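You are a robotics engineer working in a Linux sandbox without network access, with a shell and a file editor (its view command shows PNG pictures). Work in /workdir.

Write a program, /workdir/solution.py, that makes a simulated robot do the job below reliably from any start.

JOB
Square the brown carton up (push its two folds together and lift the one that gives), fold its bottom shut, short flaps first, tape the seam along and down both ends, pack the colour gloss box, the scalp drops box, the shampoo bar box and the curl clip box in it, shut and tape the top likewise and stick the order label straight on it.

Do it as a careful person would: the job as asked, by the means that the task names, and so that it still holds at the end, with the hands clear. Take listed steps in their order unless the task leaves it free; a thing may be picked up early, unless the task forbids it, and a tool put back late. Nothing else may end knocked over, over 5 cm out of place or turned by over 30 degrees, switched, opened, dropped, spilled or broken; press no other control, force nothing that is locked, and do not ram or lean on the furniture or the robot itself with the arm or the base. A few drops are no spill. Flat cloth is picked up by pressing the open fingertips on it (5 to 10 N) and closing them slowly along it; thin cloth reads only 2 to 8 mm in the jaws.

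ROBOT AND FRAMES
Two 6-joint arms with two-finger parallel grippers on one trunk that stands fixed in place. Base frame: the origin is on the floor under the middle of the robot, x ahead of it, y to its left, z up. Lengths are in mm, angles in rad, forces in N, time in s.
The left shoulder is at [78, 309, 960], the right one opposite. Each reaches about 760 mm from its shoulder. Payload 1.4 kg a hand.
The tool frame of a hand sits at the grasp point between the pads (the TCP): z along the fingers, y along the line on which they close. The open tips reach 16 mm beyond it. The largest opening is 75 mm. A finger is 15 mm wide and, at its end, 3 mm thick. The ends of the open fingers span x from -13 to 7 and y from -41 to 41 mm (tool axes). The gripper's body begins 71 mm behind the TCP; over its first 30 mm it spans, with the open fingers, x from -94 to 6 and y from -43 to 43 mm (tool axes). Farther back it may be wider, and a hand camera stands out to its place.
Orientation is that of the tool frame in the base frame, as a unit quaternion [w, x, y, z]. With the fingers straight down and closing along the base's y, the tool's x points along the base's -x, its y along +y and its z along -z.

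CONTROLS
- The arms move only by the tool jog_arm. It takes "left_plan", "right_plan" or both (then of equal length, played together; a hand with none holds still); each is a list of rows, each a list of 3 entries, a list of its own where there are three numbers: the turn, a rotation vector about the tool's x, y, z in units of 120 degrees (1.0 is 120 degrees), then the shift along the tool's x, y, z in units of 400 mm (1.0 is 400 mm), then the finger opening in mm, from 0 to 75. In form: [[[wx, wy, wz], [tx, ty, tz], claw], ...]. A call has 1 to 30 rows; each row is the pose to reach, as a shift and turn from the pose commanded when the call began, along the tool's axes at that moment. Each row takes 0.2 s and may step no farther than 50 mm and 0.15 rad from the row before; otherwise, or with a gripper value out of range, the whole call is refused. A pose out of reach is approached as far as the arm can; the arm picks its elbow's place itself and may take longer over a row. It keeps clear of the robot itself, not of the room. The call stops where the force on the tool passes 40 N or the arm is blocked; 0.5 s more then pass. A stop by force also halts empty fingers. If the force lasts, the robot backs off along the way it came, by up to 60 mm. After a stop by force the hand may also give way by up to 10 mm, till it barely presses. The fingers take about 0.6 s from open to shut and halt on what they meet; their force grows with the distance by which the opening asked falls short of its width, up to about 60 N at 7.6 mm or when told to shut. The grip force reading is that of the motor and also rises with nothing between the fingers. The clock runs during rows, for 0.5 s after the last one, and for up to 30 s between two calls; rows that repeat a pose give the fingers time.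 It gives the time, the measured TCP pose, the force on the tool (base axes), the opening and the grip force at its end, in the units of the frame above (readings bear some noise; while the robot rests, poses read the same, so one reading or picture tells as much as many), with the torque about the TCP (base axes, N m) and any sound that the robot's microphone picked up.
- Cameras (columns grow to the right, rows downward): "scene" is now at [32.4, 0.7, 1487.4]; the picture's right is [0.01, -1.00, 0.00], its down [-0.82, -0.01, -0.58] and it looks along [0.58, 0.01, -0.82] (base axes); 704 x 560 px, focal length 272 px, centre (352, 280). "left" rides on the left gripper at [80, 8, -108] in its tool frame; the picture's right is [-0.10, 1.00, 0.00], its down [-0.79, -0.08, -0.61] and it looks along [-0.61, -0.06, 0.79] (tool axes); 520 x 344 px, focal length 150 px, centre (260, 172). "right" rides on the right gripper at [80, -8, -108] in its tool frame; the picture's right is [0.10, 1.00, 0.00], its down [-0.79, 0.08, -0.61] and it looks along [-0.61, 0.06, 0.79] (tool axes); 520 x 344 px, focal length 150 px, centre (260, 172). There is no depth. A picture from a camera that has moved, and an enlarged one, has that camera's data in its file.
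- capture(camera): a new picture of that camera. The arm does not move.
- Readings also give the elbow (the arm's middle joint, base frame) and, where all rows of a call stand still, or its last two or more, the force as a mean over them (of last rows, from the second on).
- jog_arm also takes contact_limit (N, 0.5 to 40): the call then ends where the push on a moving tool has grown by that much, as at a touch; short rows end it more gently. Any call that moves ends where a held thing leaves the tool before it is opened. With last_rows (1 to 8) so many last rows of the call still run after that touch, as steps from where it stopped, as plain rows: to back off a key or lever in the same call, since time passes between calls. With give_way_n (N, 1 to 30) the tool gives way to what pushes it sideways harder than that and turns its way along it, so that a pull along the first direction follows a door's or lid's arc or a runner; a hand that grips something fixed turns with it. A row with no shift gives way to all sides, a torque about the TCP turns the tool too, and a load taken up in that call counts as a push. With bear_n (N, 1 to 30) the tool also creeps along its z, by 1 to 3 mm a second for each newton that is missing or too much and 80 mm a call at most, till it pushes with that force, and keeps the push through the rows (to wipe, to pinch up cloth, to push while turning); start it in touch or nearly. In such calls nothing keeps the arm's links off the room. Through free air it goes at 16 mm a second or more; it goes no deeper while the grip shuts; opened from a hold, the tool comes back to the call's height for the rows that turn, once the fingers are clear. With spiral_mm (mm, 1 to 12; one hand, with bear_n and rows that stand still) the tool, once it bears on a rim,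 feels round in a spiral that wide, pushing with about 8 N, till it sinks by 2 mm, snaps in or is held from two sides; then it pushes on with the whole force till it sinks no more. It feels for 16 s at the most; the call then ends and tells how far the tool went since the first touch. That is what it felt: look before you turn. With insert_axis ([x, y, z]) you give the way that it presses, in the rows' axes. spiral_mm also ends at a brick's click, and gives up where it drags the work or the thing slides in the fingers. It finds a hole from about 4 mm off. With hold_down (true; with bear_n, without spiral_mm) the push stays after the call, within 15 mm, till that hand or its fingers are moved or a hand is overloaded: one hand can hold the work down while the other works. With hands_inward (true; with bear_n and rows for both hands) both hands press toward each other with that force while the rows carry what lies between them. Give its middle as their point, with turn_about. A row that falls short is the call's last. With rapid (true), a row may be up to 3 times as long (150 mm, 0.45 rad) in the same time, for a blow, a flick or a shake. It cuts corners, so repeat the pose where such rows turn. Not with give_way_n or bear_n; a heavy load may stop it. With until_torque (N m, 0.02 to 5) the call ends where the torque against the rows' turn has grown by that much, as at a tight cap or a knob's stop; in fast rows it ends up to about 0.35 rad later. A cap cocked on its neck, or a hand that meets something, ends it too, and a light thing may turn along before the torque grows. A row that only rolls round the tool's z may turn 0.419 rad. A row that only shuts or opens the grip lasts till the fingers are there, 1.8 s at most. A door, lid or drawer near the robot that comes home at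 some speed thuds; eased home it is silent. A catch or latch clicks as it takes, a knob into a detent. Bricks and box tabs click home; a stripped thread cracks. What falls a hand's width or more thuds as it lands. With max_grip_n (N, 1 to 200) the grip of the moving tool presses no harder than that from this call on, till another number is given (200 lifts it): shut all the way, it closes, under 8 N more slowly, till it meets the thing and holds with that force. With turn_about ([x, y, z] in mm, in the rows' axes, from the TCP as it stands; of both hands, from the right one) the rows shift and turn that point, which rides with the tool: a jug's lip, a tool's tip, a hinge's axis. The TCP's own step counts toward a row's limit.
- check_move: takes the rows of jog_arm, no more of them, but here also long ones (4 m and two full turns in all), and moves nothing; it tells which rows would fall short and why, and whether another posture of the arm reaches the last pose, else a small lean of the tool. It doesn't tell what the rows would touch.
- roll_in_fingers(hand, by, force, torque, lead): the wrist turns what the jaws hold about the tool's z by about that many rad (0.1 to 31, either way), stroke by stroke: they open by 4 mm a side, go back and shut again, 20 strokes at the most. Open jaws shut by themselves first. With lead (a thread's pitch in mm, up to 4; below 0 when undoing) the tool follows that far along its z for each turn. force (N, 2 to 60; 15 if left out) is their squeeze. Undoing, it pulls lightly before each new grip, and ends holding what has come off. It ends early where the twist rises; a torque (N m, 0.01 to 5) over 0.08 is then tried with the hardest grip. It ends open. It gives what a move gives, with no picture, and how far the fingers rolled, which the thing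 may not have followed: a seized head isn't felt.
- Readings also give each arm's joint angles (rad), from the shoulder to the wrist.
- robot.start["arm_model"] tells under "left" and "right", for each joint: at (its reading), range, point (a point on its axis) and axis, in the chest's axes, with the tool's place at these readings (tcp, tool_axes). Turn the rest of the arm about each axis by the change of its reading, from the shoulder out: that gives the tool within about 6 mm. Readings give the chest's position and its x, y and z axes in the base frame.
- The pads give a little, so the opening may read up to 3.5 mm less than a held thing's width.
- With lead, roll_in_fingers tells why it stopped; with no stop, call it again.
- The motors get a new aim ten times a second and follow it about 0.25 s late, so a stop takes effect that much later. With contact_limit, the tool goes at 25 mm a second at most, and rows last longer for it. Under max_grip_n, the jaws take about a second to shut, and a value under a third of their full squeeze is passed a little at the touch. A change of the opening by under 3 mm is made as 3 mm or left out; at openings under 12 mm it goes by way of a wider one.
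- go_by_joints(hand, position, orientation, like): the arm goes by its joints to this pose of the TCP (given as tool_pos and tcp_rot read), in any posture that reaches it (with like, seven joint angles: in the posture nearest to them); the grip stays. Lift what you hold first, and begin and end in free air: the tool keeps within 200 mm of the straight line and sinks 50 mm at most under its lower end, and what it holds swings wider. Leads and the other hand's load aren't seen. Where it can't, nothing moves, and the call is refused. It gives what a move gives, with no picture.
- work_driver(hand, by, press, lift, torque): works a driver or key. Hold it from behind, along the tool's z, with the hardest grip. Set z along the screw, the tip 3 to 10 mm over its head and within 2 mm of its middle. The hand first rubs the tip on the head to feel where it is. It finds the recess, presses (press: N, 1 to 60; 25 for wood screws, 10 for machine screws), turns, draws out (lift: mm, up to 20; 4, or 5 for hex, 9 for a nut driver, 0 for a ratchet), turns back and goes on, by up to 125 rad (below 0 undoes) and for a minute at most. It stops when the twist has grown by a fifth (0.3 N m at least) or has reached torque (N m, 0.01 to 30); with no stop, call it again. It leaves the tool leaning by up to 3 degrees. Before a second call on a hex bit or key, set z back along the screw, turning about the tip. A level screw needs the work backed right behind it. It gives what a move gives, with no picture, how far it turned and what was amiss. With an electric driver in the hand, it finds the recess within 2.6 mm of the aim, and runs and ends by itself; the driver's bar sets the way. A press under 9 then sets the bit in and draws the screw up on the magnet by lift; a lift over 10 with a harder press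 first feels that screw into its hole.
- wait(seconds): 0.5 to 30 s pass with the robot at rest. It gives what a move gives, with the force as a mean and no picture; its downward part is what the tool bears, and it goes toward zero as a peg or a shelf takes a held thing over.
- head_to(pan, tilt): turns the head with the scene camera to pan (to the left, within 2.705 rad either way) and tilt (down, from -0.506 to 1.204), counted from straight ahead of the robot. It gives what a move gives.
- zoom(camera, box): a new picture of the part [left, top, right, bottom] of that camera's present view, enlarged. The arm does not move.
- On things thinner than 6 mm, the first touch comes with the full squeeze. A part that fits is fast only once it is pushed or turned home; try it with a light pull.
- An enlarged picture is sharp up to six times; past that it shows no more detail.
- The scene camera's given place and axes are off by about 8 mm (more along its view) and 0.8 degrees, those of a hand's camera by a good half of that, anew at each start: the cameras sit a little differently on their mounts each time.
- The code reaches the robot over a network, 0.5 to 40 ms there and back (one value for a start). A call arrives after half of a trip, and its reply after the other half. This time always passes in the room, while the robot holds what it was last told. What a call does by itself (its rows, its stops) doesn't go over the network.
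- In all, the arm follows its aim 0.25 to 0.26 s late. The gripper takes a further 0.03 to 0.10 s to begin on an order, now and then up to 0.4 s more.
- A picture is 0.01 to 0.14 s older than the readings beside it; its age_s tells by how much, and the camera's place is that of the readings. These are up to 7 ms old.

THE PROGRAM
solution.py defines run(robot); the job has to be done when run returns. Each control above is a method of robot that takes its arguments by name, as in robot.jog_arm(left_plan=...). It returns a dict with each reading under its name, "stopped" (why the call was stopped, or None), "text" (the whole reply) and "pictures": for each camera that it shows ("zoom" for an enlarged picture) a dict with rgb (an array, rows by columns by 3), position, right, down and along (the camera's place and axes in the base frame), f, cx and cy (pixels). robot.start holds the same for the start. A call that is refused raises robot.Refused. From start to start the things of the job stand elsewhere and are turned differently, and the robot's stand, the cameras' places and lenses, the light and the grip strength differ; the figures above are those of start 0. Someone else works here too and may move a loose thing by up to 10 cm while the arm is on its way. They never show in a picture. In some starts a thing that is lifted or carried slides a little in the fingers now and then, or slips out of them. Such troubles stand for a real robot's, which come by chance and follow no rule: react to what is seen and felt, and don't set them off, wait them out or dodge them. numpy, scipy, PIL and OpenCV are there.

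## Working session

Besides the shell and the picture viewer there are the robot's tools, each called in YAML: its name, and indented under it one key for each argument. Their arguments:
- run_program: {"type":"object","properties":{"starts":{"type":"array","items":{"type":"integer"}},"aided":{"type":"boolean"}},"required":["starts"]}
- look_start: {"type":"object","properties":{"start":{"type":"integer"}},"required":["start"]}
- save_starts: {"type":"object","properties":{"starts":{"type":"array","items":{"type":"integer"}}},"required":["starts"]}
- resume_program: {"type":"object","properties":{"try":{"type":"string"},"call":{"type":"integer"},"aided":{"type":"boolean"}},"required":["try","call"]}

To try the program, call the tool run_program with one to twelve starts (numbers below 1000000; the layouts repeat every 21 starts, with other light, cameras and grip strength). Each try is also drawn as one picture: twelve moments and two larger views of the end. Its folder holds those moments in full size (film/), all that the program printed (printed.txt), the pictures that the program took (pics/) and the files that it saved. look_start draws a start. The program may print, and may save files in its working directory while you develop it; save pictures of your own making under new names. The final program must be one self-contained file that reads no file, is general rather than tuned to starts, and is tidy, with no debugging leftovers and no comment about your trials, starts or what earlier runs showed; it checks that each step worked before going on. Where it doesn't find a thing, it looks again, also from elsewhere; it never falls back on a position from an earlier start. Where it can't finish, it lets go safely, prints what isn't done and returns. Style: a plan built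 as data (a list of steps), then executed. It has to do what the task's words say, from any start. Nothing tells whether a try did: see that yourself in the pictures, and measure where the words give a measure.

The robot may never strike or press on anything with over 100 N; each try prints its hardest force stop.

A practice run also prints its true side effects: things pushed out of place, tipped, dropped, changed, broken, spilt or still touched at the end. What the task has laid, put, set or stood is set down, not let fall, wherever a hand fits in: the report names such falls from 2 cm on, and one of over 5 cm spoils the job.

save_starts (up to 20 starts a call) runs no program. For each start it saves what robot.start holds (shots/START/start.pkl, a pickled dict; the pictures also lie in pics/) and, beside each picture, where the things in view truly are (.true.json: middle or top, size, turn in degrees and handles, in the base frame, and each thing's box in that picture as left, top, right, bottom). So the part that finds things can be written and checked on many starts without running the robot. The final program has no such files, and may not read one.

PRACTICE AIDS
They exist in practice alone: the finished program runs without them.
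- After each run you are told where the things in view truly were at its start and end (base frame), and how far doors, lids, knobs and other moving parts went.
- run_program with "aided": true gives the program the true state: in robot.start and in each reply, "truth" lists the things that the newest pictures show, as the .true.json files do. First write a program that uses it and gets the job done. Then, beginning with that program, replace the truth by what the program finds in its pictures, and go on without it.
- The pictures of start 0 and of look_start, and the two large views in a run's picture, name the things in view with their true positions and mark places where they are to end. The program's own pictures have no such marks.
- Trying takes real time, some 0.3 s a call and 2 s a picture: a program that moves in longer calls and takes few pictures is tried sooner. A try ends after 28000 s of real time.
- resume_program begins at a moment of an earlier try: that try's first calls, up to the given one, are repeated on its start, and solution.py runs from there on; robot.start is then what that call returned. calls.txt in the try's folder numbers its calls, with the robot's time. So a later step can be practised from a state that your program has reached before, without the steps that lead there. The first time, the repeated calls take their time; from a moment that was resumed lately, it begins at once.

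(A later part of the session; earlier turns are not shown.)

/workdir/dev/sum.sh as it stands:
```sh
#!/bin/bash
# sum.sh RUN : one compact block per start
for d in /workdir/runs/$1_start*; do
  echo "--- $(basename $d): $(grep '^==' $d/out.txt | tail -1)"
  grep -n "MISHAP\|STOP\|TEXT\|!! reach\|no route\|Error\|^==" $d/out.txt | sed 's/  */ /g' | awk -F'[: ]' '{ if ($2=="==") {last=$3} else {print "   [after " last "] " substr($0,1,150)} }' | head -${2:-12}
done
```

```bash
cd /workdir && sed -n 1,254p src/70_carton.py
```

```text
# ---------------------------------------------------------------- squaring and turning the carton

WORK_YAW = 105.0
# The right fingertip's way: its angle and radius about the lower layer's right crease, the hand's tilt, its push and its height.
ARC = [(0, 142, 25, 2, -6), (6, 141, 25, 3), (13, 141, 32, 3), (21, 141, 45, 3),
       (30, 135, None, 3), (42, 125, None, 3), (60, 120, None, 1), (80, 120, None, 1), (100, 120, None, 1)]


class Squaring:
    """The hands' places for squaring a flat carton: the left one pins the ledge by which the lower layer's flap
    stands out, and so holds the left fold, while the right one pushes the right fold toward it and lifts it."""

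    def __init__(self, flat):
        self.along = along = unit(level(flat.along))
        self.away = away = np.cross(along, EZ)
        left_fold, self.hinge = (level(crease) + TABLE * EZ for crease in flat.creases()[:2])
        self.ledge = left_fold - 115 * along - (HEIGHT / 2 + FLAP) * away
        self.pin = frame(0.75 * away - 0.4 * along - EZ, y=away)
        self.slant = frame(0.3 * away + 0.7 * along - 0.7 * EZ, x=-away)

    def pinning(self, depth, height, force=ZERO):
        return tip_at(self.ledge + depth * self.away + height * EZ, self.pin, force=force)

    def pushing(self, angle, radius, tilt=None, push=0.0, height=0.0):
        R = self.slant if tilt is None else frame(sin(tilt) * self.along - cos(tilt) * EZ, x=-self.away)
        point = self.hinge + radius * (sin(angle) * EZ - cos(angle) * self.along) + height * EZ
        return tip_at(point, R, force=push * (self.along + EZ / 3))


def squaring_eases(job, flat):
    plan, around, loose = Squaring(flat), job.solids("carton"), job.solids("carton", "table")
    yield (plan.ledge[0] - job.top()[0, 0]) / 20
    yield from job.body.eases("right", [(way, around) for way in (plan.pushing(0, 166, 25), plan.pushing(21, 141, 45), plan.pushing(137, 110))])
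    yield from job.body.eases("left", [(plan.pinning(-8, 4), around)])
    yield from (clearance(flat.sheared(angle).solids(), loose) / 10 for angle in (2, 135))


def lay_ready(job):
    """Slide the flat carton to where it can be squared and bent past square without touching anything."""
    for _ in range(4):
        start = measure(job)
        if least(squaring_eases(job, start)) > 0.55:
            return
        options = [(norm(shift[:2]) / 400 + abs(yaw - start.yaw) / 200, start.placed(*start.centre[:2] + shift, yaw))
                   for shift in grid((-60, 121, 10), (-90, 121, 10)) for yaw in range(75, 111, 5)]
        goal, ease = best_of(options, lambda flat: squaring_eases(job, flat))
        log('lay', place_of(start), '->', place_of(goal), round(ease, 2))
        if ease < least(squaring_eases(job, start)) + 0.15:
            break
        course = [start.placed(*place_of(start) + f * (place_of(goal) - place_of(start))) for f in np.linspace(0, 1, 5)]
        drag(job, "carton", {hand: [there.shell.at(115 * side, 3, 0) for there in course] for hand, side in SIDE.items()}, 6)
        job.carton = goal
    feasible((None, least(squaring_eases(job, measure(job)))), "square the carton")


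def pin_ledge(job, plan, height):
    """Feel for the table, go at this height above it up to the upper layer's edge and press down; gives how high the fingertip then rests."""
    body = job.body
    for _ in range(3):
        body.move(plan.pinning(-8, 15), step=8, exact=2)
        body.move(plan.pinning(-8, 0, -2 * EZ), step=2, hold=2, tag='table')
        if norm(level(body.left.p - body.left.goal.p)) < 7:
            break
    table = body.left.tip[2] - TABLE
    for depth in (-8, -3, 1, 5, 8):
        body.move(plan.pinning(depth, table + height), exact=3)
    body.move(plan.pinning(8, table + 3, 2 * plan.away - 12 * EZ), hold=2, tag='press')
    return body.left.tip[2] - TABLE - table


def opens(job, flat):
    """Whether the carton that was so flat has begun to open; it may instead have stayed as it was, or been tilted as a whole."""
    picture = clear_picture(job, flat.solids(), 600, ())
    shapes = [(flat.sheared(angle), rot(flat.along, -tilt)) for angle, tilt in ((22, 0), (20, 3), (2, 0), (2, 20))]
    fits = [fit_carton(job, shape.put(shape.centre, R @ shape.axes), picture, (), 6) for shape, R in shapes]
    log('  opens', [(round(carton.angle), round(score, 2)) for carton, score in fits]); see(job, snap=False)
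    return max(fits, key=lambda pair: pair[1])[0].angle > 12


def lift_fold(job, plan, first):
    """Push the right fold toward the pinned one and lift it, from this point of its arc on; whether it gives."""
    body = job.body
    if first == 0:
        body.move(right=plan.pushing(0, 166, 25, height=15), step=8, exact=1)
        body.move(right=plan.pushing(0, 166, 25, height=-6), step=3, hold=2)
    body.move(right=plan.pushing(*ARC[first]), step=4, hold=2, tag='touch')
    if first == 0 and (body.right.goal.p - body.right.p) @ plan.along < 3:
        return False
    if first < 3:
        body.move(right=[plan.pushing(*point) for point in ARC[first + 1:4]], step=3, turn=2, hold=1, tag='lift')
        if not opens(job, job.carton):
            body.move(right=[plan.pushing(*point) for point in ARC[2:0:-1]], step=6)
            return False
    body.move(right=[plan.pushing(*point) for point in ARC[max(first, 4):]], step=8, turn=3)
    return True


def square_up(job):
    """Open the carton and bend it past square, so that its creases spring back to square. The ledge is narrow, and may take some tries."""
    body, height = job.body, 6.0
    for _ in range(6):
        if measure(job, *(job.carton.sheared(angle) for angle in (2, 20, 40, 60, 80, 95)), shear=8).angle < 12:
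            lay_ready(job)
        start = job.carton
        if start.angle > 80:
            return
        plan = Squaring(start)
        first = max((k for k, point in enumerate(ARC) if point[0] < start.angle - 12), default=0)
        angle, _, tilt = ARC[first][:3]
        ready = plan.pushing(angle, 166 + 14 * (first > 0), tilt, height=35 * (first < 2))
        job.travel(left=plan.pinning(-12, 35), right=ready)
        rest = pin_ledge(job, plan, height)
        if 1.5 < rest < 7.5 and lift_fold(job, plan, first):
            body.move(right=[plan.pushing(120, 112), plan.pushing(137, 110)], step=8, hold=2, tag='over')
            job.carton, ready = start.sheared(88), plan.pushing(60, 150)
            body.wait(7)
            body.move(right=[plan.pushing(angle, 110) for angle in (120, 100, 80, 60)], step=12)
        else:
            log('MISS', round(rest, 1), height)
            height += 0.8 * np.sign(4 - rest)
        body.move([plan.pinning(8, 18), plan.pinning(-35, 30)], ready, step=10)
    raise Failed("the carton does not open")


def on_flap(flap, hold, grip, off=0):
    """The jaws on a flap, or drawn so far off it: so far along it, slanted so much in its plane, and with the camera to this side."""
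    shift, slant, side = hold
    along, normal, out = flap.axes.T
    return Way(flap.at(shift, 0, 10 + off), frame(sin(slant) * along - cos(slant) * out, y=side * normal), grip, ZERO, ZERO)


def raising(start, xy, yaw, rising):
    """The poses through which the carton is led to this place; a rising one turns up over its far edge on the way.

    While it lies, its upper flap is bent up a little, so that the hand is clear of the robot.
    """
    axis, twist, course = unit(level(start.along)), wrap(yaw - start.yaw, 180), []
    for angle, share, lift in ((0, 0, 0), (15, 0.1, 14), (30, 0.4, 24), (55, 0.8, 30), (78, 1, 26), (90, 1, 16), (90, 1, -3)):
        there = start.put(start.centre[:2] + share * (xy - start.centre[:2]), rot(EZ, share * twist) @ rot(axis, rising * angle) @ start.axes)
        there = replace(there, centre=there.centre + lift * EZ)
        course.append(there.folded(["back"], BOTTOM, -15) if abs(there.axes[2, 2]) < 0.1 else there)
    return course


def skewed(carton):
    return [carton.put(carton.centre, angle=angle) for angle in (54, 66, 78, 102)]


def lead_by_flap(job, start):
    """Take the open carton by a flap, which leaves it square, and stand it on the flaps of its top at the work spot.

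    Where no hold reaches through all of that, it is only slid there as it lies.
    """
    body, key, lying = job.body, ("back", BOTTOM), start.axes[2, 2] > -0.9
    around, loose = job.solids("carton"), job.solids("carton", "table")
    gripped, options = raising(start, job.work_spot, WORK_YAW, lying)[0].flap(*key), []
    for dx, dy, yaw, rising in product((0, 20, 40), (0, -20, 20, -40, 40), (WORK_YAW, 95), {lying, False}):
        course = raising(start, job.work_spot + (dx + 60 * (lying and not rising), dy), yaw, rising)
        cost = (dx + abs(dy)) / 200 + (WORK_YAW - yaw) / 100 + 0.7 * (lying and not rising)
        room = min(clearance(there.solids(), loose) for there in course[2:]) / 12
        among = [(there.flap(*key), around + [s for s in there.solids() if norm(s.centre - there.flap(*key).centre) > 1]) for there in course]
        options += [(cost + (abs(shift) + abs(slant)) / 500, (hand, (shift, slant, side), course, room, among))
                    for hand, shift, slant, side in product(SIDE, (0, -25, 25, -50, 50), range(-60, 61, 10), (1, -1))]

    def nearing(hold, off):
        return replace(on_flap(start.flap(*key), hold, 50, off), R=on_flap(gripped, hold, 0).R)

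    def checks(option):
        hand, hold, _, room, among = option
        yield room
        yield gaps(body.arms[hand].spheres_at(on_flap(among[-1][0], hold, 4))[16:], [among[-1][0]]).min() / 8
        yield from body.eases(hand, [(on_flap(flap, hold, 4), solids) for flap, solids in among[1:-1]])
        yield from body.eases(hand, [(on_flap(among[-1][0], hold, 50, off), among[-1][1]) for off in (0, 52)])
        yield from body.eases(hand, [(nearing(hold, off), among[0][1]) for off in (0, 52)])

    found = best_of(options, checks)
    hand, hold, course, _, _ = feasible(found, "stand the carton up")
    log('hold', hand, hold, place_of(course[-1]), round(found[1], 2))
    job.travel(exact=1, **{hand: nearing(hold, 52)})
    body.move(**{hand: nearing(hold, 0)}, step=15, exact=1)
    body.move(**{hand: on_flap(gripped, hold, 0.0)}, hold=9, max_grip_n=25, tag='clamped')
    if not 1 < body.arms[hand].width < 8:
        raise Failed("the flap is not in the fingers")
    body.move(**{hand: [on_flap(there.flap(*key), hold, 0.0) for there in course[1:-1]]}, step=14, turn=5, tag='led')
    body.move(**{hand: on_flap(course[-1].flap(*key), hold, 0.0)}, step=8, turn=4, exact=1, tag='set')
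    body.move(**{hand: Way(grip=50.0)}, hold=2, max_grip_n=200)
    body.move(**{hand: on_flap(course[-1].flap(*key), hold, 50, 55)}, step=15)
    job.carton = course[-1].put(course[-1].centre, flaps=start.flaps)


def stand_up(job):
    before = []
    for _ in range(4):
        start = measure(job, *before, *skewed(job.carton), shear=3)
        if start.axes[2, 2] < -0.9 and norm(start.centre[:2] - job.work_spot) < 65 and abs(wrap(start.yaw - WORK_YAW, 180)) < 20:
            return
        lead_by_flap(job, start)
        before = [start]
    raise Failed("the carton does not stay standing")


def pinch_spots(carton, axis, point):
    """Spots on the two walls across this axis of the carton, in line with this point, for the hand on either side:
    each one's place and the way into its wall, in the carton's axes."""
    side, spots = np.sign(carton.axes[1, axis]), {}
    for hand in SIDE:
        wall = max(map(carton.wall, WALLS), key=lambda wall: -side * SIDE[hand] * wall.axes[:, 1] @ carton.axes[:, axis])
        inward = wall.axes[:, 1]
        spots[hand] = (point - ((point - wall.centre) @ inward + BOARD / 2) * inward - carton.centre) @ carton.axes, inward @ carton.axes
    return spots


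@dataclass
class Lead:
    """The carton's way through some poses, led by a fingertip on each of two spots that push so hard and weigh on it so much; it may stray so far."""
    course: list
    spots: dict
    force: float
    weighs: tuple = (0.0,)
    strays: float = 10.0

    def touch(self, hand, R, k, push):
        there, (place, way) = self.course[k], self.spots[hand]
        tip = touching(there.shell.at(*place), there.axes @ way, R, push)
        return replace(tip, force=tip.force - self.weighs[min(k, len(self.weighs) - 1)] * EZ) if push > 0 else tip

    def plan(self, job):
        """The tool axes for each hand, and the ease."""
        last, around = len(self.course) - 1, job.solids("carton")
        room = min(clearance(there.solids(), job.solids("carton", "table")) for there in self.course[last // 2:]) / self.strays
        if room < 0:
            return None, room
        marks = [(0, -25), (last, -25)] + [(k, 0) for k in {0, last // 3, 2 * last // 3, last}]
        among = [around + self.course[k].solids() for k, _ in marks]
        options = {h: [R for R in downward(72) if min(R[:, 2] @ there.axes @ way for there in self.course) > 0.25] for h, (_, way) in self.spots.items()}
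        R, ease = job.aim(lambda h, axes: [(self.touch(h, axes, *mark), solids) for mark, solids in zip(marks, among)], options)
        return R, min(ease, room)

    def run(self, job):
        body, last, R = job.body, len(self.course) - 1, feasible(self.plan(job), "lead the carton")

        def both(stations, push):
            return {h: [self.touch(h, R[h], k, push) for k in stations] for h in SIDE}

        job.travel(**{h: self.touch(h, R[h], 0, -25) for h in SIDE})
        body.move(**both([0], -7), exact=2, tag='near')
        body.move(**both([0], self.force), step=4, hold=1)
        for k in range(1, last + 1, 3):
            body.move(**both(range(k, min(k + 3, last + 1)), self.force), step=10, hold=1)
        body.move(**both([last], 0), step=4)
        body.move(**both([last], -25), step=8)
        job.carton = self.course[-1]
```

```bash
cd /workdir; ls; wc -l src/*.py; dev/sum.sh 103 | grep -v '!! reach\|no route' | cut -c1-220 | head -120
```

```text
__pycache__
dev
old
pics
runs
shots
solution.py
src
start0
v
   195 src/10_geometry.py
   487 src/20_arms.py
    99 src/30_things.py
   208 src/40_eyes.py
   259 src/45_fit.py
   240 src/60_job.py
    71 src/62_survey.py
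   271 src/64_carry.py
   328 src/70_carton.py
   253 src/72_flaps.py
   119 src/74_tape.py
    32 src/76_pack.py
   151 src/78_label.py
    79 src/80_plan.py
  2792 total
--- 103_start69: == gunback done #1383 t=2618.9 cpu=0.5
--- 103_start70: == gunback done #1419 t=2746.8 cpu=0.6
   [after stand] 124:MISHAP short the short flaps do not stay down # 282
   [after long] 234: STOP 461 stopped in row 6 (right hand): the held thing left the tool; the commanded pose is now the measured one
   [after long] 235:MISHAP tape1 a hand has run into something or lost its hold # 461
--- 103_start71: == gunback done #1340 t=2553.2 cpu=0.6
--- 103_start72: == gunback done #1677 t=3075.0 cpu=0.7
   [after tshort] 528:MISHAP tlong the carton does not get to its place # 1058
   [after tshort] 581:MISHAP tlong the carton does not get to its place # 1159
--- 103_start73: == gunback done #1588 t=2924.6 cpu=0.9
   [after survey] 45:MISHAP room the curl clip box is no longer where it was # 171
   [after tape1] 302: STOP 643 stopped in row 2 (right hand): the force on the tool passed its limit at 40 N (the readings are from after the stop); the commanded pose
   [after tshort] 529:MISHAP tlong the carton does not get to its place # 1045
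   [after tshort] 581:MISHAP tlong the carton does not get to its place # 1146
   [after press] 962: STOP 1550 stopped in row 7 (right hand): the held thing left the tool; the commanded pose is now the measured one
   [after press] 963:MISHAP gunback a hand has run into something or lost its hold # 1550
--- 103_start74: == square done #248 t=479.4 cpu=33.8
   [after square] 92: STOP 261 stopped in row 1 (left hand): the force on the tool passed its limit at 42 N (the readings are from after the stop); the commanded pose i
   [after square] 93:MISHAP stand a hand has run into something or lost its hold # 261
   [after square] 96:MISHAP stand no way to stand the carton up # 276
   [after square] 99:MISHAP stand no way to stand the carton up # 286
   [after square] 102:MISHAP stand no way to stand the carton up # 296
--- 103_start75: == gunback done #1411 t=2719.4 cpu=0.5
   [after survey] 21:MISHAP room the shampoo bar box is no longer where it was # 111
   [after tape1] 263: STOP 550 stopped in row 5 (right hand): the held thing left the tool; the commanded pose is now the measured one
   [after tape1] 264:MISHAP tape2 a hand has run into something or lost its hold # 550
--- 103_start76: == tape3 done #1218 t=2311.0 cpu=13.1
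   [after tape1] 305: STOP 682 stopped in row 2 (right hand): the force on the tool passed its limit at 40 N (the readings are from after the stop); the commanded pose
   [after scalp] 406: STOP 851 stopped in row 6 (left hand): the held thing left the tool; the commanded pose is now the measured one
   [after scalp] 407:MISHAP shampoo a hand has run into something or lost its hold # 851
   [after tape3] 643: STOP 1291 stopped in row 13 (right hand): the held thing left the tool; the commanded pose is now the measured one
   [after tape3] 644:MISHAP tape4 a hand has run into something or lost its hold # 1291
   [after tape3] 649:MISHAP tape4 no way to turn the tape gun # 1305
   [after tape3] 653:MISHAP tape4 no way to turn the tape gun # 1316
--- 103_start77: == gunback done #1709 t=3326.6 cpu=0.7
   [after room] 127:MISHAP square no way to square the carton # 351
   [after room] 165:MISHAP square no way to square the carton # 422
   [after room] 204:MISHAP square no way to square the carton # 489
--- 103_start78: == gunback done #1452 t=2765.8 cpu=0.5
   [after colour] 354: STOP 712 stopped in row 6 (left hand): the held thing left the tool; the commanded pose is now the measured one
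   [after colour] 355:MISHAP scalp a hand has run into something or lost its hold # 712
   [after colour] 361:MISHAP scalp the scalp drops box is no longer where it was # 729
   [after tape3] 642:MISHAP tape4 the tape gun is caught # 1249
--- 103_start79: == gunback done #1439 t=2750.0 cpu=0.9
--- 103_start84: == gunback done #1523 t=2932.3 cpu=0.6
   [after scalp] 412:MISHAP shampoo the shampoo bar box does not get down to its place # 845
   [after press] 1003: STOP 1518 stopped in row 2 (right hand): the force on the tool passed its limit at 40 N (the readings are from after the stop); the commanded po
```

```bash
cd /workdir; cat src/70_carton.py
```

```text
# ---------------------------------------------------------------- squaring and turning the carton

WORK_YAW = 105.0
# The right fingertip's way: its angle and radius about the lower layer's right crease, the hand's tilt, its push and its height.
ARC = [(0, 142, 25, 2, -6), (6, 141, 25, 3), (13, 141, 32, 3), (21, 141, 45, 3),
       (30, 135, None, 3), (42, 125, None, 3), (60, 120, None, 1), (80, 120, None, 1), (100, 120, None, 1)]


class Squaring:
    """The hands' places for squaring a flat carton: the left one pins the ledge by which the lower layer's flap
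    stands out, and so holds the left fold, while the right one pushes the right fold toward it and lifts it."""

    def __init__(self, flat):
        self.along = along = unit(level(flat.along))
        self.away = away = np.cross(along, EZ)
        left_fold, self.hinge = (level(crease) + TABLE * EZ for crease in flat.creases()[:2])
        self.ledge = left_fold - 115 * along - (HEIGHT / 2 + FLAP) * away
        self.pin = frame(0.75 * away - 0.4 * along - EZ, y=away)
        self.slant = frame(0.3 * away + 0.7 * along - 0.7 * EZ, x=-away)

    def pinning(self, depth, height, force=ZERO):
        return tip_at(self.ledge + depth * self.away + height * EZ, self.pin, force=force)

    def pushing(self, angle, radius, tilt=None, push=0.0, height=0.0):
        R = self.slant if tilt is None else frame(sin(tilt) * self.along - cos(tilt) * EZ, x=-self.away)
        point = self.hinge + radius * (sin(angle) * EZ - cos(angle) * self.along) + height * EZ
        return tip_at(point, R, force=push * (self.along + EZ / 3))


def squaring_eases(job, flat):
    plan, around, loose = Squaring(flat), job.solids("carton"), job.solids("carton", "table")
    yield (plan.ledge[0] - job.top()[0, 0]) / 20
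    yield from job.body.eases("right", [(way, around) for way in (plan.pushing(0, 166, 25), plan.pushing(21, 141, 45), plan.pushing(137, 110))])
    yield from job.body.eases("left", [(plan.pinning(-8, 4), around)])
    yield from (clearance(flat.sheared(angle).solids(), loose) / 10 for angle in (2, 135))


def lay_ready(job):
    """Slide the flat carton to where it can be squared and bent past square without touching anything."""
    for _ in range(4):
        start = measure(job)
        if least(squaring_eases(job, start)) > 0.55:
            return
        options = [(norm(shift[:2]) / 400 + abs(yaw - start.yaw) / 200, start.placed(*start.centre[:2] + shift, yaw))
                   for shift in grid((-60, 121, 10), (-90, 121, 10)) for yaw in range(75, 111, 5)]
        goal, ease = best_of(options, lambda flat: squaring_eases(job, flat))
        log('lay', place_of(start), '->', place_of(goal), round(ease, 2))
        if ease < least(squaring_eases(job, start)) + 0.15:
            break
        course = [start.placed(*place_of(start) + f * (place_of(goal) - place_of(start))) for f in np.linspace(0, 1, 5)]
        drag(job, "carton", {hand: [there.shell.at(115 * side, 3, 0) for there in course] for hand, side in SIDE.items()}, 6)
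        job.carton = goal
    feasible((None, least(squaring_eases(job, measure(job)))), "square the carton")


def pin_ledge(job, plan, height):
    """Feel for the table, go at this height above it up to the upper layer's edge and press down; gives how high the fingertip then rests."""
    body = job.body
    for _ in range(3):
        body.move(plan.pinning(-8, 15), step=8, exact=2)
        body.move(plan.pinning(-8, 0, -2 * EZ), step=2, hold=2, tag='table')
        if norm(level(body.left.p - body.left.goal.p)) < 7:
            break
    table = body.left.tip[2] - TABLE
    for depth in (-8, -3, 1, 5, 8):
        body.move(plan.pinning(depth, table + height), exact=3)
    body.move(plan.pinning(8, table + 3, 2 * plan.away - 12 * EZ), hold=2, tag='press')
    return body.left.tip[2] - TABLE - table


def opens(job, flat):
    """Whether the carton that was so flat has begun to open; it may instead have stayed as it was, or been tilted as a whole."""
    picture = clear_picture(job, flat.solids(), 600, ())
    shapes = [(flat.sheared(angle), rot(flat.along, -tilt)) for angle, tilt in ((22, 0), (20, 3), (2, 0), (2, 20))]
    fits = [fit_carton(job, shape.put(shape.centre, R @ shape.axes), picture, (), 6) for shape, R in shapes]
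    log('  opens', [(round(carton.angle), round(score, 2)) for carton, score in fits]); see(job, snap=False)
    return max(fits, key=lambda pair: pair[1])[0].angle > 12


def lift_fold(job, plan, first):
    """Push the right fold toward the pinned one and lift it, from this point of its arc on; whether it gives."""
    body = job.body
    if first == 0:
        body.move(right=plan.pushing(0, 166, 25, height=15), step=8, exact=1)
        body.move(right=plan.pushing(0, 166, 25, height=-6), step=3, hold=2)
    body.move(right=plan.pushing(*ARC[first]), step=4, hold=2, tag='touch')
    if first == 0 and (body.right.goal.p - body.right.p) @ plan.along < 3:
        return False
    if first < 3:
        body.move(right=[plan.pushing(*point) for point in ARC[first + 1:4]], step=3, turn=2, hold=1, tag='lift')
        if not opens(job, job.carton):
            body.move(right=[plan.pushing(*point) for point in ARC[2:0:-1]], step=6)
            return False
    body.move(right=[plan.pushing(*point) for point in ARC[max(first, 4):]], step=8, turn=3)
    return True


def square_up(job):
    """Open the carton and bend it past square, so that its creases spring back to square. The ledge is narrow, and may take some tries."""
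    body, height = job.body, 6.0
    for _ in range(6):
        if measure(job, *(job.carton.sheared(angle) for angle in (2, 20, 40, 60, 80, 95)), shear=8).angle < 12:
            lay_ready(job)
        start = job.carton
        if start.angle > 80:
            return
        plan = Squaring(start)
        first = max((k for k, point in enumerate(ARC) if point[0] < start.angle - 12), default=0)
        angle, _, tilt = ARC[first][:3]
        ready = plan.pushing(angle, 166 + 14 * (first > 0), tilt, height=35 * (first < 2))
        job.travel(left=plan.pinning(-12, 35), right=ready)
        rest = pin_ledge(job, plan, height)
        if 1.5 < rest < 7.5 and lift_fold(job, plan, first):
            body.move(right=[plan.pushing(120, 112), plan.pushing(137, 110)], step=8, hold=2, tag='over')
            job.carton, ready = start.sheared(88), plan.pushing(60, 150)
            body.wait(7)
            body.move(right=[plan.pushing(angle, 110) for angle in (120, 100, 80, 60)], step=12)
        else:
            log('MISS', round(rest, 1), height)
            height += 0.8 * np.sign(4 - rest)
        body.move([plan.pinning(8, 18), plan.pinning(-35, 30)], ready, step=10)
    raise Failed("the carton does not open")


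def on_flap(flap, hold, grip, off=0):
    """The jaws on a flap, or drawn so far off it: so far along it, slanted so much in its plane, and with the camera to this side."""
    shift, slant, side = hold
    along, normal, out = flap.axes.T
    return Way(flap.at(shift, 0, 10 + off), frame(sin(slant) * along - cos(slant) * out, y=side * normal), grip, ZERO, ZERO)


def raising(start, xy, yaw, rising):
    """The poses through which the carton is led to this place; a rising one turns up over its far edge on the way.

    While it lies, its upper flap is bent up a little, so that the hand is clear of the robot.
    """
    axis, twist, course = unit(level(start.along)), wrap(yaw - start.yaw, 180), []
    for angle, share, lift in ((0, 0, 0), (15, 0.1, 14), (30, 0.4, 24), (55, 0.8, 30), (78, 1, 26), (90, 1, 16), (90, 1, -3)):
        there = start.put(start.centre[:2] + share * (xy - start.centre[:2]), rot(EZ, share * twist) @ rot(axis, rising * angle) @ start.axes)
        there = replace(there, centre=there.centre + lift * EZ)
        course.append(there.folded(["back"], BOTTOM, -15) if abs(there.axes[2, 2]) < 0.1 else there)
    return course


def skewed(carton):
    return [carton.put(carton.centre, angle=angle) for angle in (54, 66, 78, 102)]


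def lead_by_flap(job, start):
    """Take the open carton by a flap, which leaves it square, and stand it on the flaps of its top at the work spot.

    Where no hold reaches through all of that, it is only slid there as it lies.
    """
    body, key, lying = job.body, ("back", BOTTOM), start.axes[2, 2] > -0.9
    around, loose = job.solids("carton"), job.solids("carton", "table")
    gripped, options = raising(start, job.work_spot, WORK_YAW, lying)[0].flap(*key), []
    for dx, dy, yaw, rising in product((0, 20, 40), (0, -20, 20, -40, 40), (WORK_YAW, 95), {lying, False}):
        course = raising(start, job.work_spot + (dx + 60 * (lying and not rising), dy), yaw, rising)
        cost = (dx + abs(dy)) / 200 + (WORK_YAW - yaw) / 100 + 0.7 * (lying and not rising)
        room = min(clearance(there.solids(), loose) for there in course[2:]) / 12
        among = [(there.flap(*key), around + [s for s in there.solids() if norm(s.centre - there.flap(*key).centre) > 1]) for there in course]
        options += [(cost + (abs(shift) + abs(slant)) / 500, (hand, (shift, slant, side), course, room, among))
                    for hand, shift, slant, side in product(SIDE, (0, -25, 25, -50, 50), range(-60, 61, 10), (1, -1))]

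    def nearing(hold, off):
        return replace(on_flap(start.flap(*key), hold, 50, off), R=on_flap(gripped, hold, 0).R)

    def checks(option):
        hand, hold, _, room, among = option
        yield room
        yield gaps(body.arms[hand].spheres_at(on_flap(among[-1][0], hold, 4))[16:], [among[-1][0]]).min() / 8
        yield from body.eases(hand, [(on_flap(flap, hold, 4), solids) for flap, solids in among[1:-1]])
        yield from body.eases(hand, [(on_flap(among[-1][0], hold, 50, off), among[-1][1]) for off in (0, 52)])
        yield from body.eases(hand, [(nearing(hold, off), among[0][1]) for off in (0, 52)])

    found = best_of(options, checks)
    hand, hold, course, _, _ = feasible(found, "stand the carton up")
    log('hold', hand, hold, place_of(course[-1]), round(found[1], 2))
    job.travel(exact=1, **{hand: nearing(hold, 52)})
    body.move(**{hand: nearing(hold, 0)}, step=15, exact=1)
    body.move(**{hand: on_flap(gripped, hold, 0.0)}, hold=9, max_grip_n=25, tag='clamped')
    if not 1 < body.arms[hand].width < 8:
        raise Failed("the flap is not in the fingers")
    body.move(**{hand: [on_flap(there.flap(*key), hold, 0.0) for there in course[1:-1]]}, step=14, turn=5, tag='led')
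    body.move(**{hand: on_flap(course[-1].flap(*key), hold, 0.0)}, step=8, turn=4, exact=1, tag='set')
    body.move(**{hand: Way(grip=50.0)}, hold=2, max_grip_n=200)
    body.move(**{hand: on_flap(course[-1].flap(*key), hold, 50, 55)}, step=15)
    job.carton = course[-1].put(course[-1].centre, flaps=start.flaps)


def stand_up(job):
    before = []
    for _ in range(4):
        start = measure(job, *before, *skewed(job.carton), shear=3)
        if start.axes[2, 2] < -0.9 and norm(start.centre[:2] - job.work_spot) < 65 and abs(wrap(start.yaw - WORK_YAW, 180)) < 20:
            return
        lead_by_flap(job, start)
        before = [start]
    raise Failed("the carton does not stay standing")


def pinch_spots(carton, axis, point):
    """Spots on the two walls across this axis of the carton, in line with this point, for the hand on either side:
    each one's place and the way into its wall, in the carton's axes."""
    side, spots = np.sign(carton.axes[1, axis]), {}
    for hand in SIDE:
        wall = max(map(carton.wall, WALLS), key=lambda wall: -side * SIDE[hand] * wall.axes[:, 1] @ carton.axes[:, axis])
        inward = wall.axes[:, 1]
        spots[hand] = (point - ((point - wall.centre) @ inward + BOARD / 2) * inward - carton.centre) @ carton.axes, inward @ carton.axes
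    return spots


@dataclass
class Lead:
    """The carton's way through some poses, led by a fingertip on each of two spots that push so hard and weigh on it so much; it may stray so far."""
    course: list
    spots: dict
    force: float
    weighs: tuple = (0.0,)
    strays: float = 10.0

    def touch(self, hand, R, k, push):
        there, (place, way) = self.course[k], self.spots[hand]
        tip = touching(there.shell.at(*place), there.axes @ way, R, push)
        return replace(tip, force=tip.force - self.weighs[min(k, len(self.weighs) - 1)] * EZ) if push > 0 else tip

    def plan(self, job):
        """The tool axes for each hand, and the ease."""
        last, around = len(self.course) - 1, job.solids("carton")
        room = min(clearance(there.solids(), job.solids("carton", "table")) for there in self.course[last // 2:]) / self.strays
        if room < 0:
            return None, room
        marks = [(0, -25), (last, -25)] + [(k, 0) for k in {0, last // 3, 2 * last // 3, last}]
        among = [around + self.course[k].solids() for k, _ in marks]
        options = {h: [R for R in downward(72) if min(R[:, 2] @ there.axes @ way for there in self.course) > 0.25] for h, (_, way) in self.spots.items()}
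        R, ease = job.aim(lambda h, axes: [(self.touch(h, axes, *mark), solids) for mark, solids in zip(marks, among)], options)
        return R, min(ease, room)

    def run(self, job):
        body, last, R = job.body, len(self.course) - 1, feasible(self.plan(job), "lead the carton")

        def both(stations, push):
            return {h: [self.touch(h, R[h], k, push) for k in stations] for h in SIDE}

        job.travel(**{h: self.touch(h, R[h], 0, -25) for h in SIDE})
        body.move(**both([0], -7), exact=2, tag='near')
        body.move(**both([0], self.force), step=4, hold=1)
        for k in range(1, last + 1, 3):
            body.move(**both(range(k, min(k + 3, last + 1)), self.force), step=10, hold=1)
        body.move(**both([last], 0), step=4)
        body.move(**both([last], -25), step=8)
        job.carton = self.course[-1]


def shoving(start, xy, twist, axis, lift):
    course = [start.placed(*start.centre[:2] + f * (xy - start.centre[:2]), start.yaw + f * twist)
              for f in np.linspace(0, 1, 4 + int(abs(twist) / 12))]
    course[1:-1] = [replace(there, centre=there.centre + lift * EZ) for there in course[1:-1]]
    return Lead(course, pinch_spots(start, axis, start.centre + 22 * EZ), 4 + len(start.goods) / 4)


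def bring(job, xy, yaw, slack=20):
    """Slide and turn the carton to this place, a stroke at a time, each by a pair of walls that face the hands.

    Where it stands well over the table's edge, on which it could catch, it is lifted a little.
    """
    for _ in range(8):
        start = job.carton
        turn = (yaw - start.yaw + 100) % 360 - 100
        if abs(turn) < slack / 3 and norm(xy - start.centre[:2]) < slack:
            return
        options, lift = [], 9 * (job.on_table(start.solids()) < -35)
        for axis in (0, 1):
            line = azimuth(start.axes[:, axis]) % 180
            if abs(start.axes[2, axis]) < 0.1 and 25 < line < 155:
                twists = {float(np.clip(turn, min(limit - line, 0), max(180 - limit - line, 0))) for limit in (32, 42, 52, 62)}
                options += [(abs(turn - twist) / 100 + abs(line + twist / 2 - 90) / 1000, shoving(start, xy, twist, axis, lift))
                            for twist in twists if abs(twist) > 10 or twist == turn]
        feasible(best_of(options, lambda lead: [lead.plan(job)[1]], 0.6), "turn the carton").run(job)
        measure(job, shear=1)
    raise Failed("the carton does not get to its place")


def seam_way(carton):
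    """Along the carton, toward the robot's left."""
    return unit(level(carton.along)) * np.sign(carton.along[1])


def nearest_yaw(carton, yaw):
    return carton.yaw + wrap(yaw - carton.yaw, 180)


def tipping(start):
    """The carton tips away from the robot onto its next face, held by its end walls near their upper far corner."""
    axis = seam_way(start)
    away = np.cross(axis, EZ)

    def extent(carton):
        spread = np.vstack([solid.corners() for solid in carton.solids()])
        return (spread @ away).max(), spread[spread[:, 2] < TABLE + 1.5] @ away

    far, course = extent(start)[0], []
    for angle in (0, 6, 14, 24, 34, 45, 57, 70, 82, 90):
        there = start.put(start.centre[:2], rot(axis, angle) @ start.axes)
        out, feet = extent(there)
        shift = min(far - (feet.max() if angle < 90 else feet.min()), far + 100 - out)
        course.append(replace(there, centre=there.centre + shift * away))
    corner = max(start.wall("left").corners(), key=lambda point: point @ (away + EZ))
    return Lead(course, pinch_spots(start, 0, corner - 16 * (away + EZ)), 5, (0, 1.5, 1.5, 1.5, 1, 0.5), 45)


def turn_upright(job):
    """Tip the carton over twice, each time from a place with room behind it."""
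    for _ in range(4):
        start = measure(job)
        if start.axes[2, 2] > 0.9:
            return
        near = job.top()[0, 0] + 62
        places = [start.placed(x, job.work_spot[1] + dy, nearest_yaw(start, yaw)) for x, dy, yaw in product((max(near, 370), near), (0, -40, 40, -80), (90, 100))]
        options = [(0.1 + 0.01 * k, there) for k, there in enumerate(places)] + [(0, start)]
        there = feasible(best_of(options, lambda there: [tipping(there).plan(job)[1]], 0.6), "tip the carton over")
        bring(job, there.centre[:2], there.yaw, 15)
        before = job.carton
        tipping(before).run(job)
        measure(job, before)
    raise Failed("the carton does not tip over")
```

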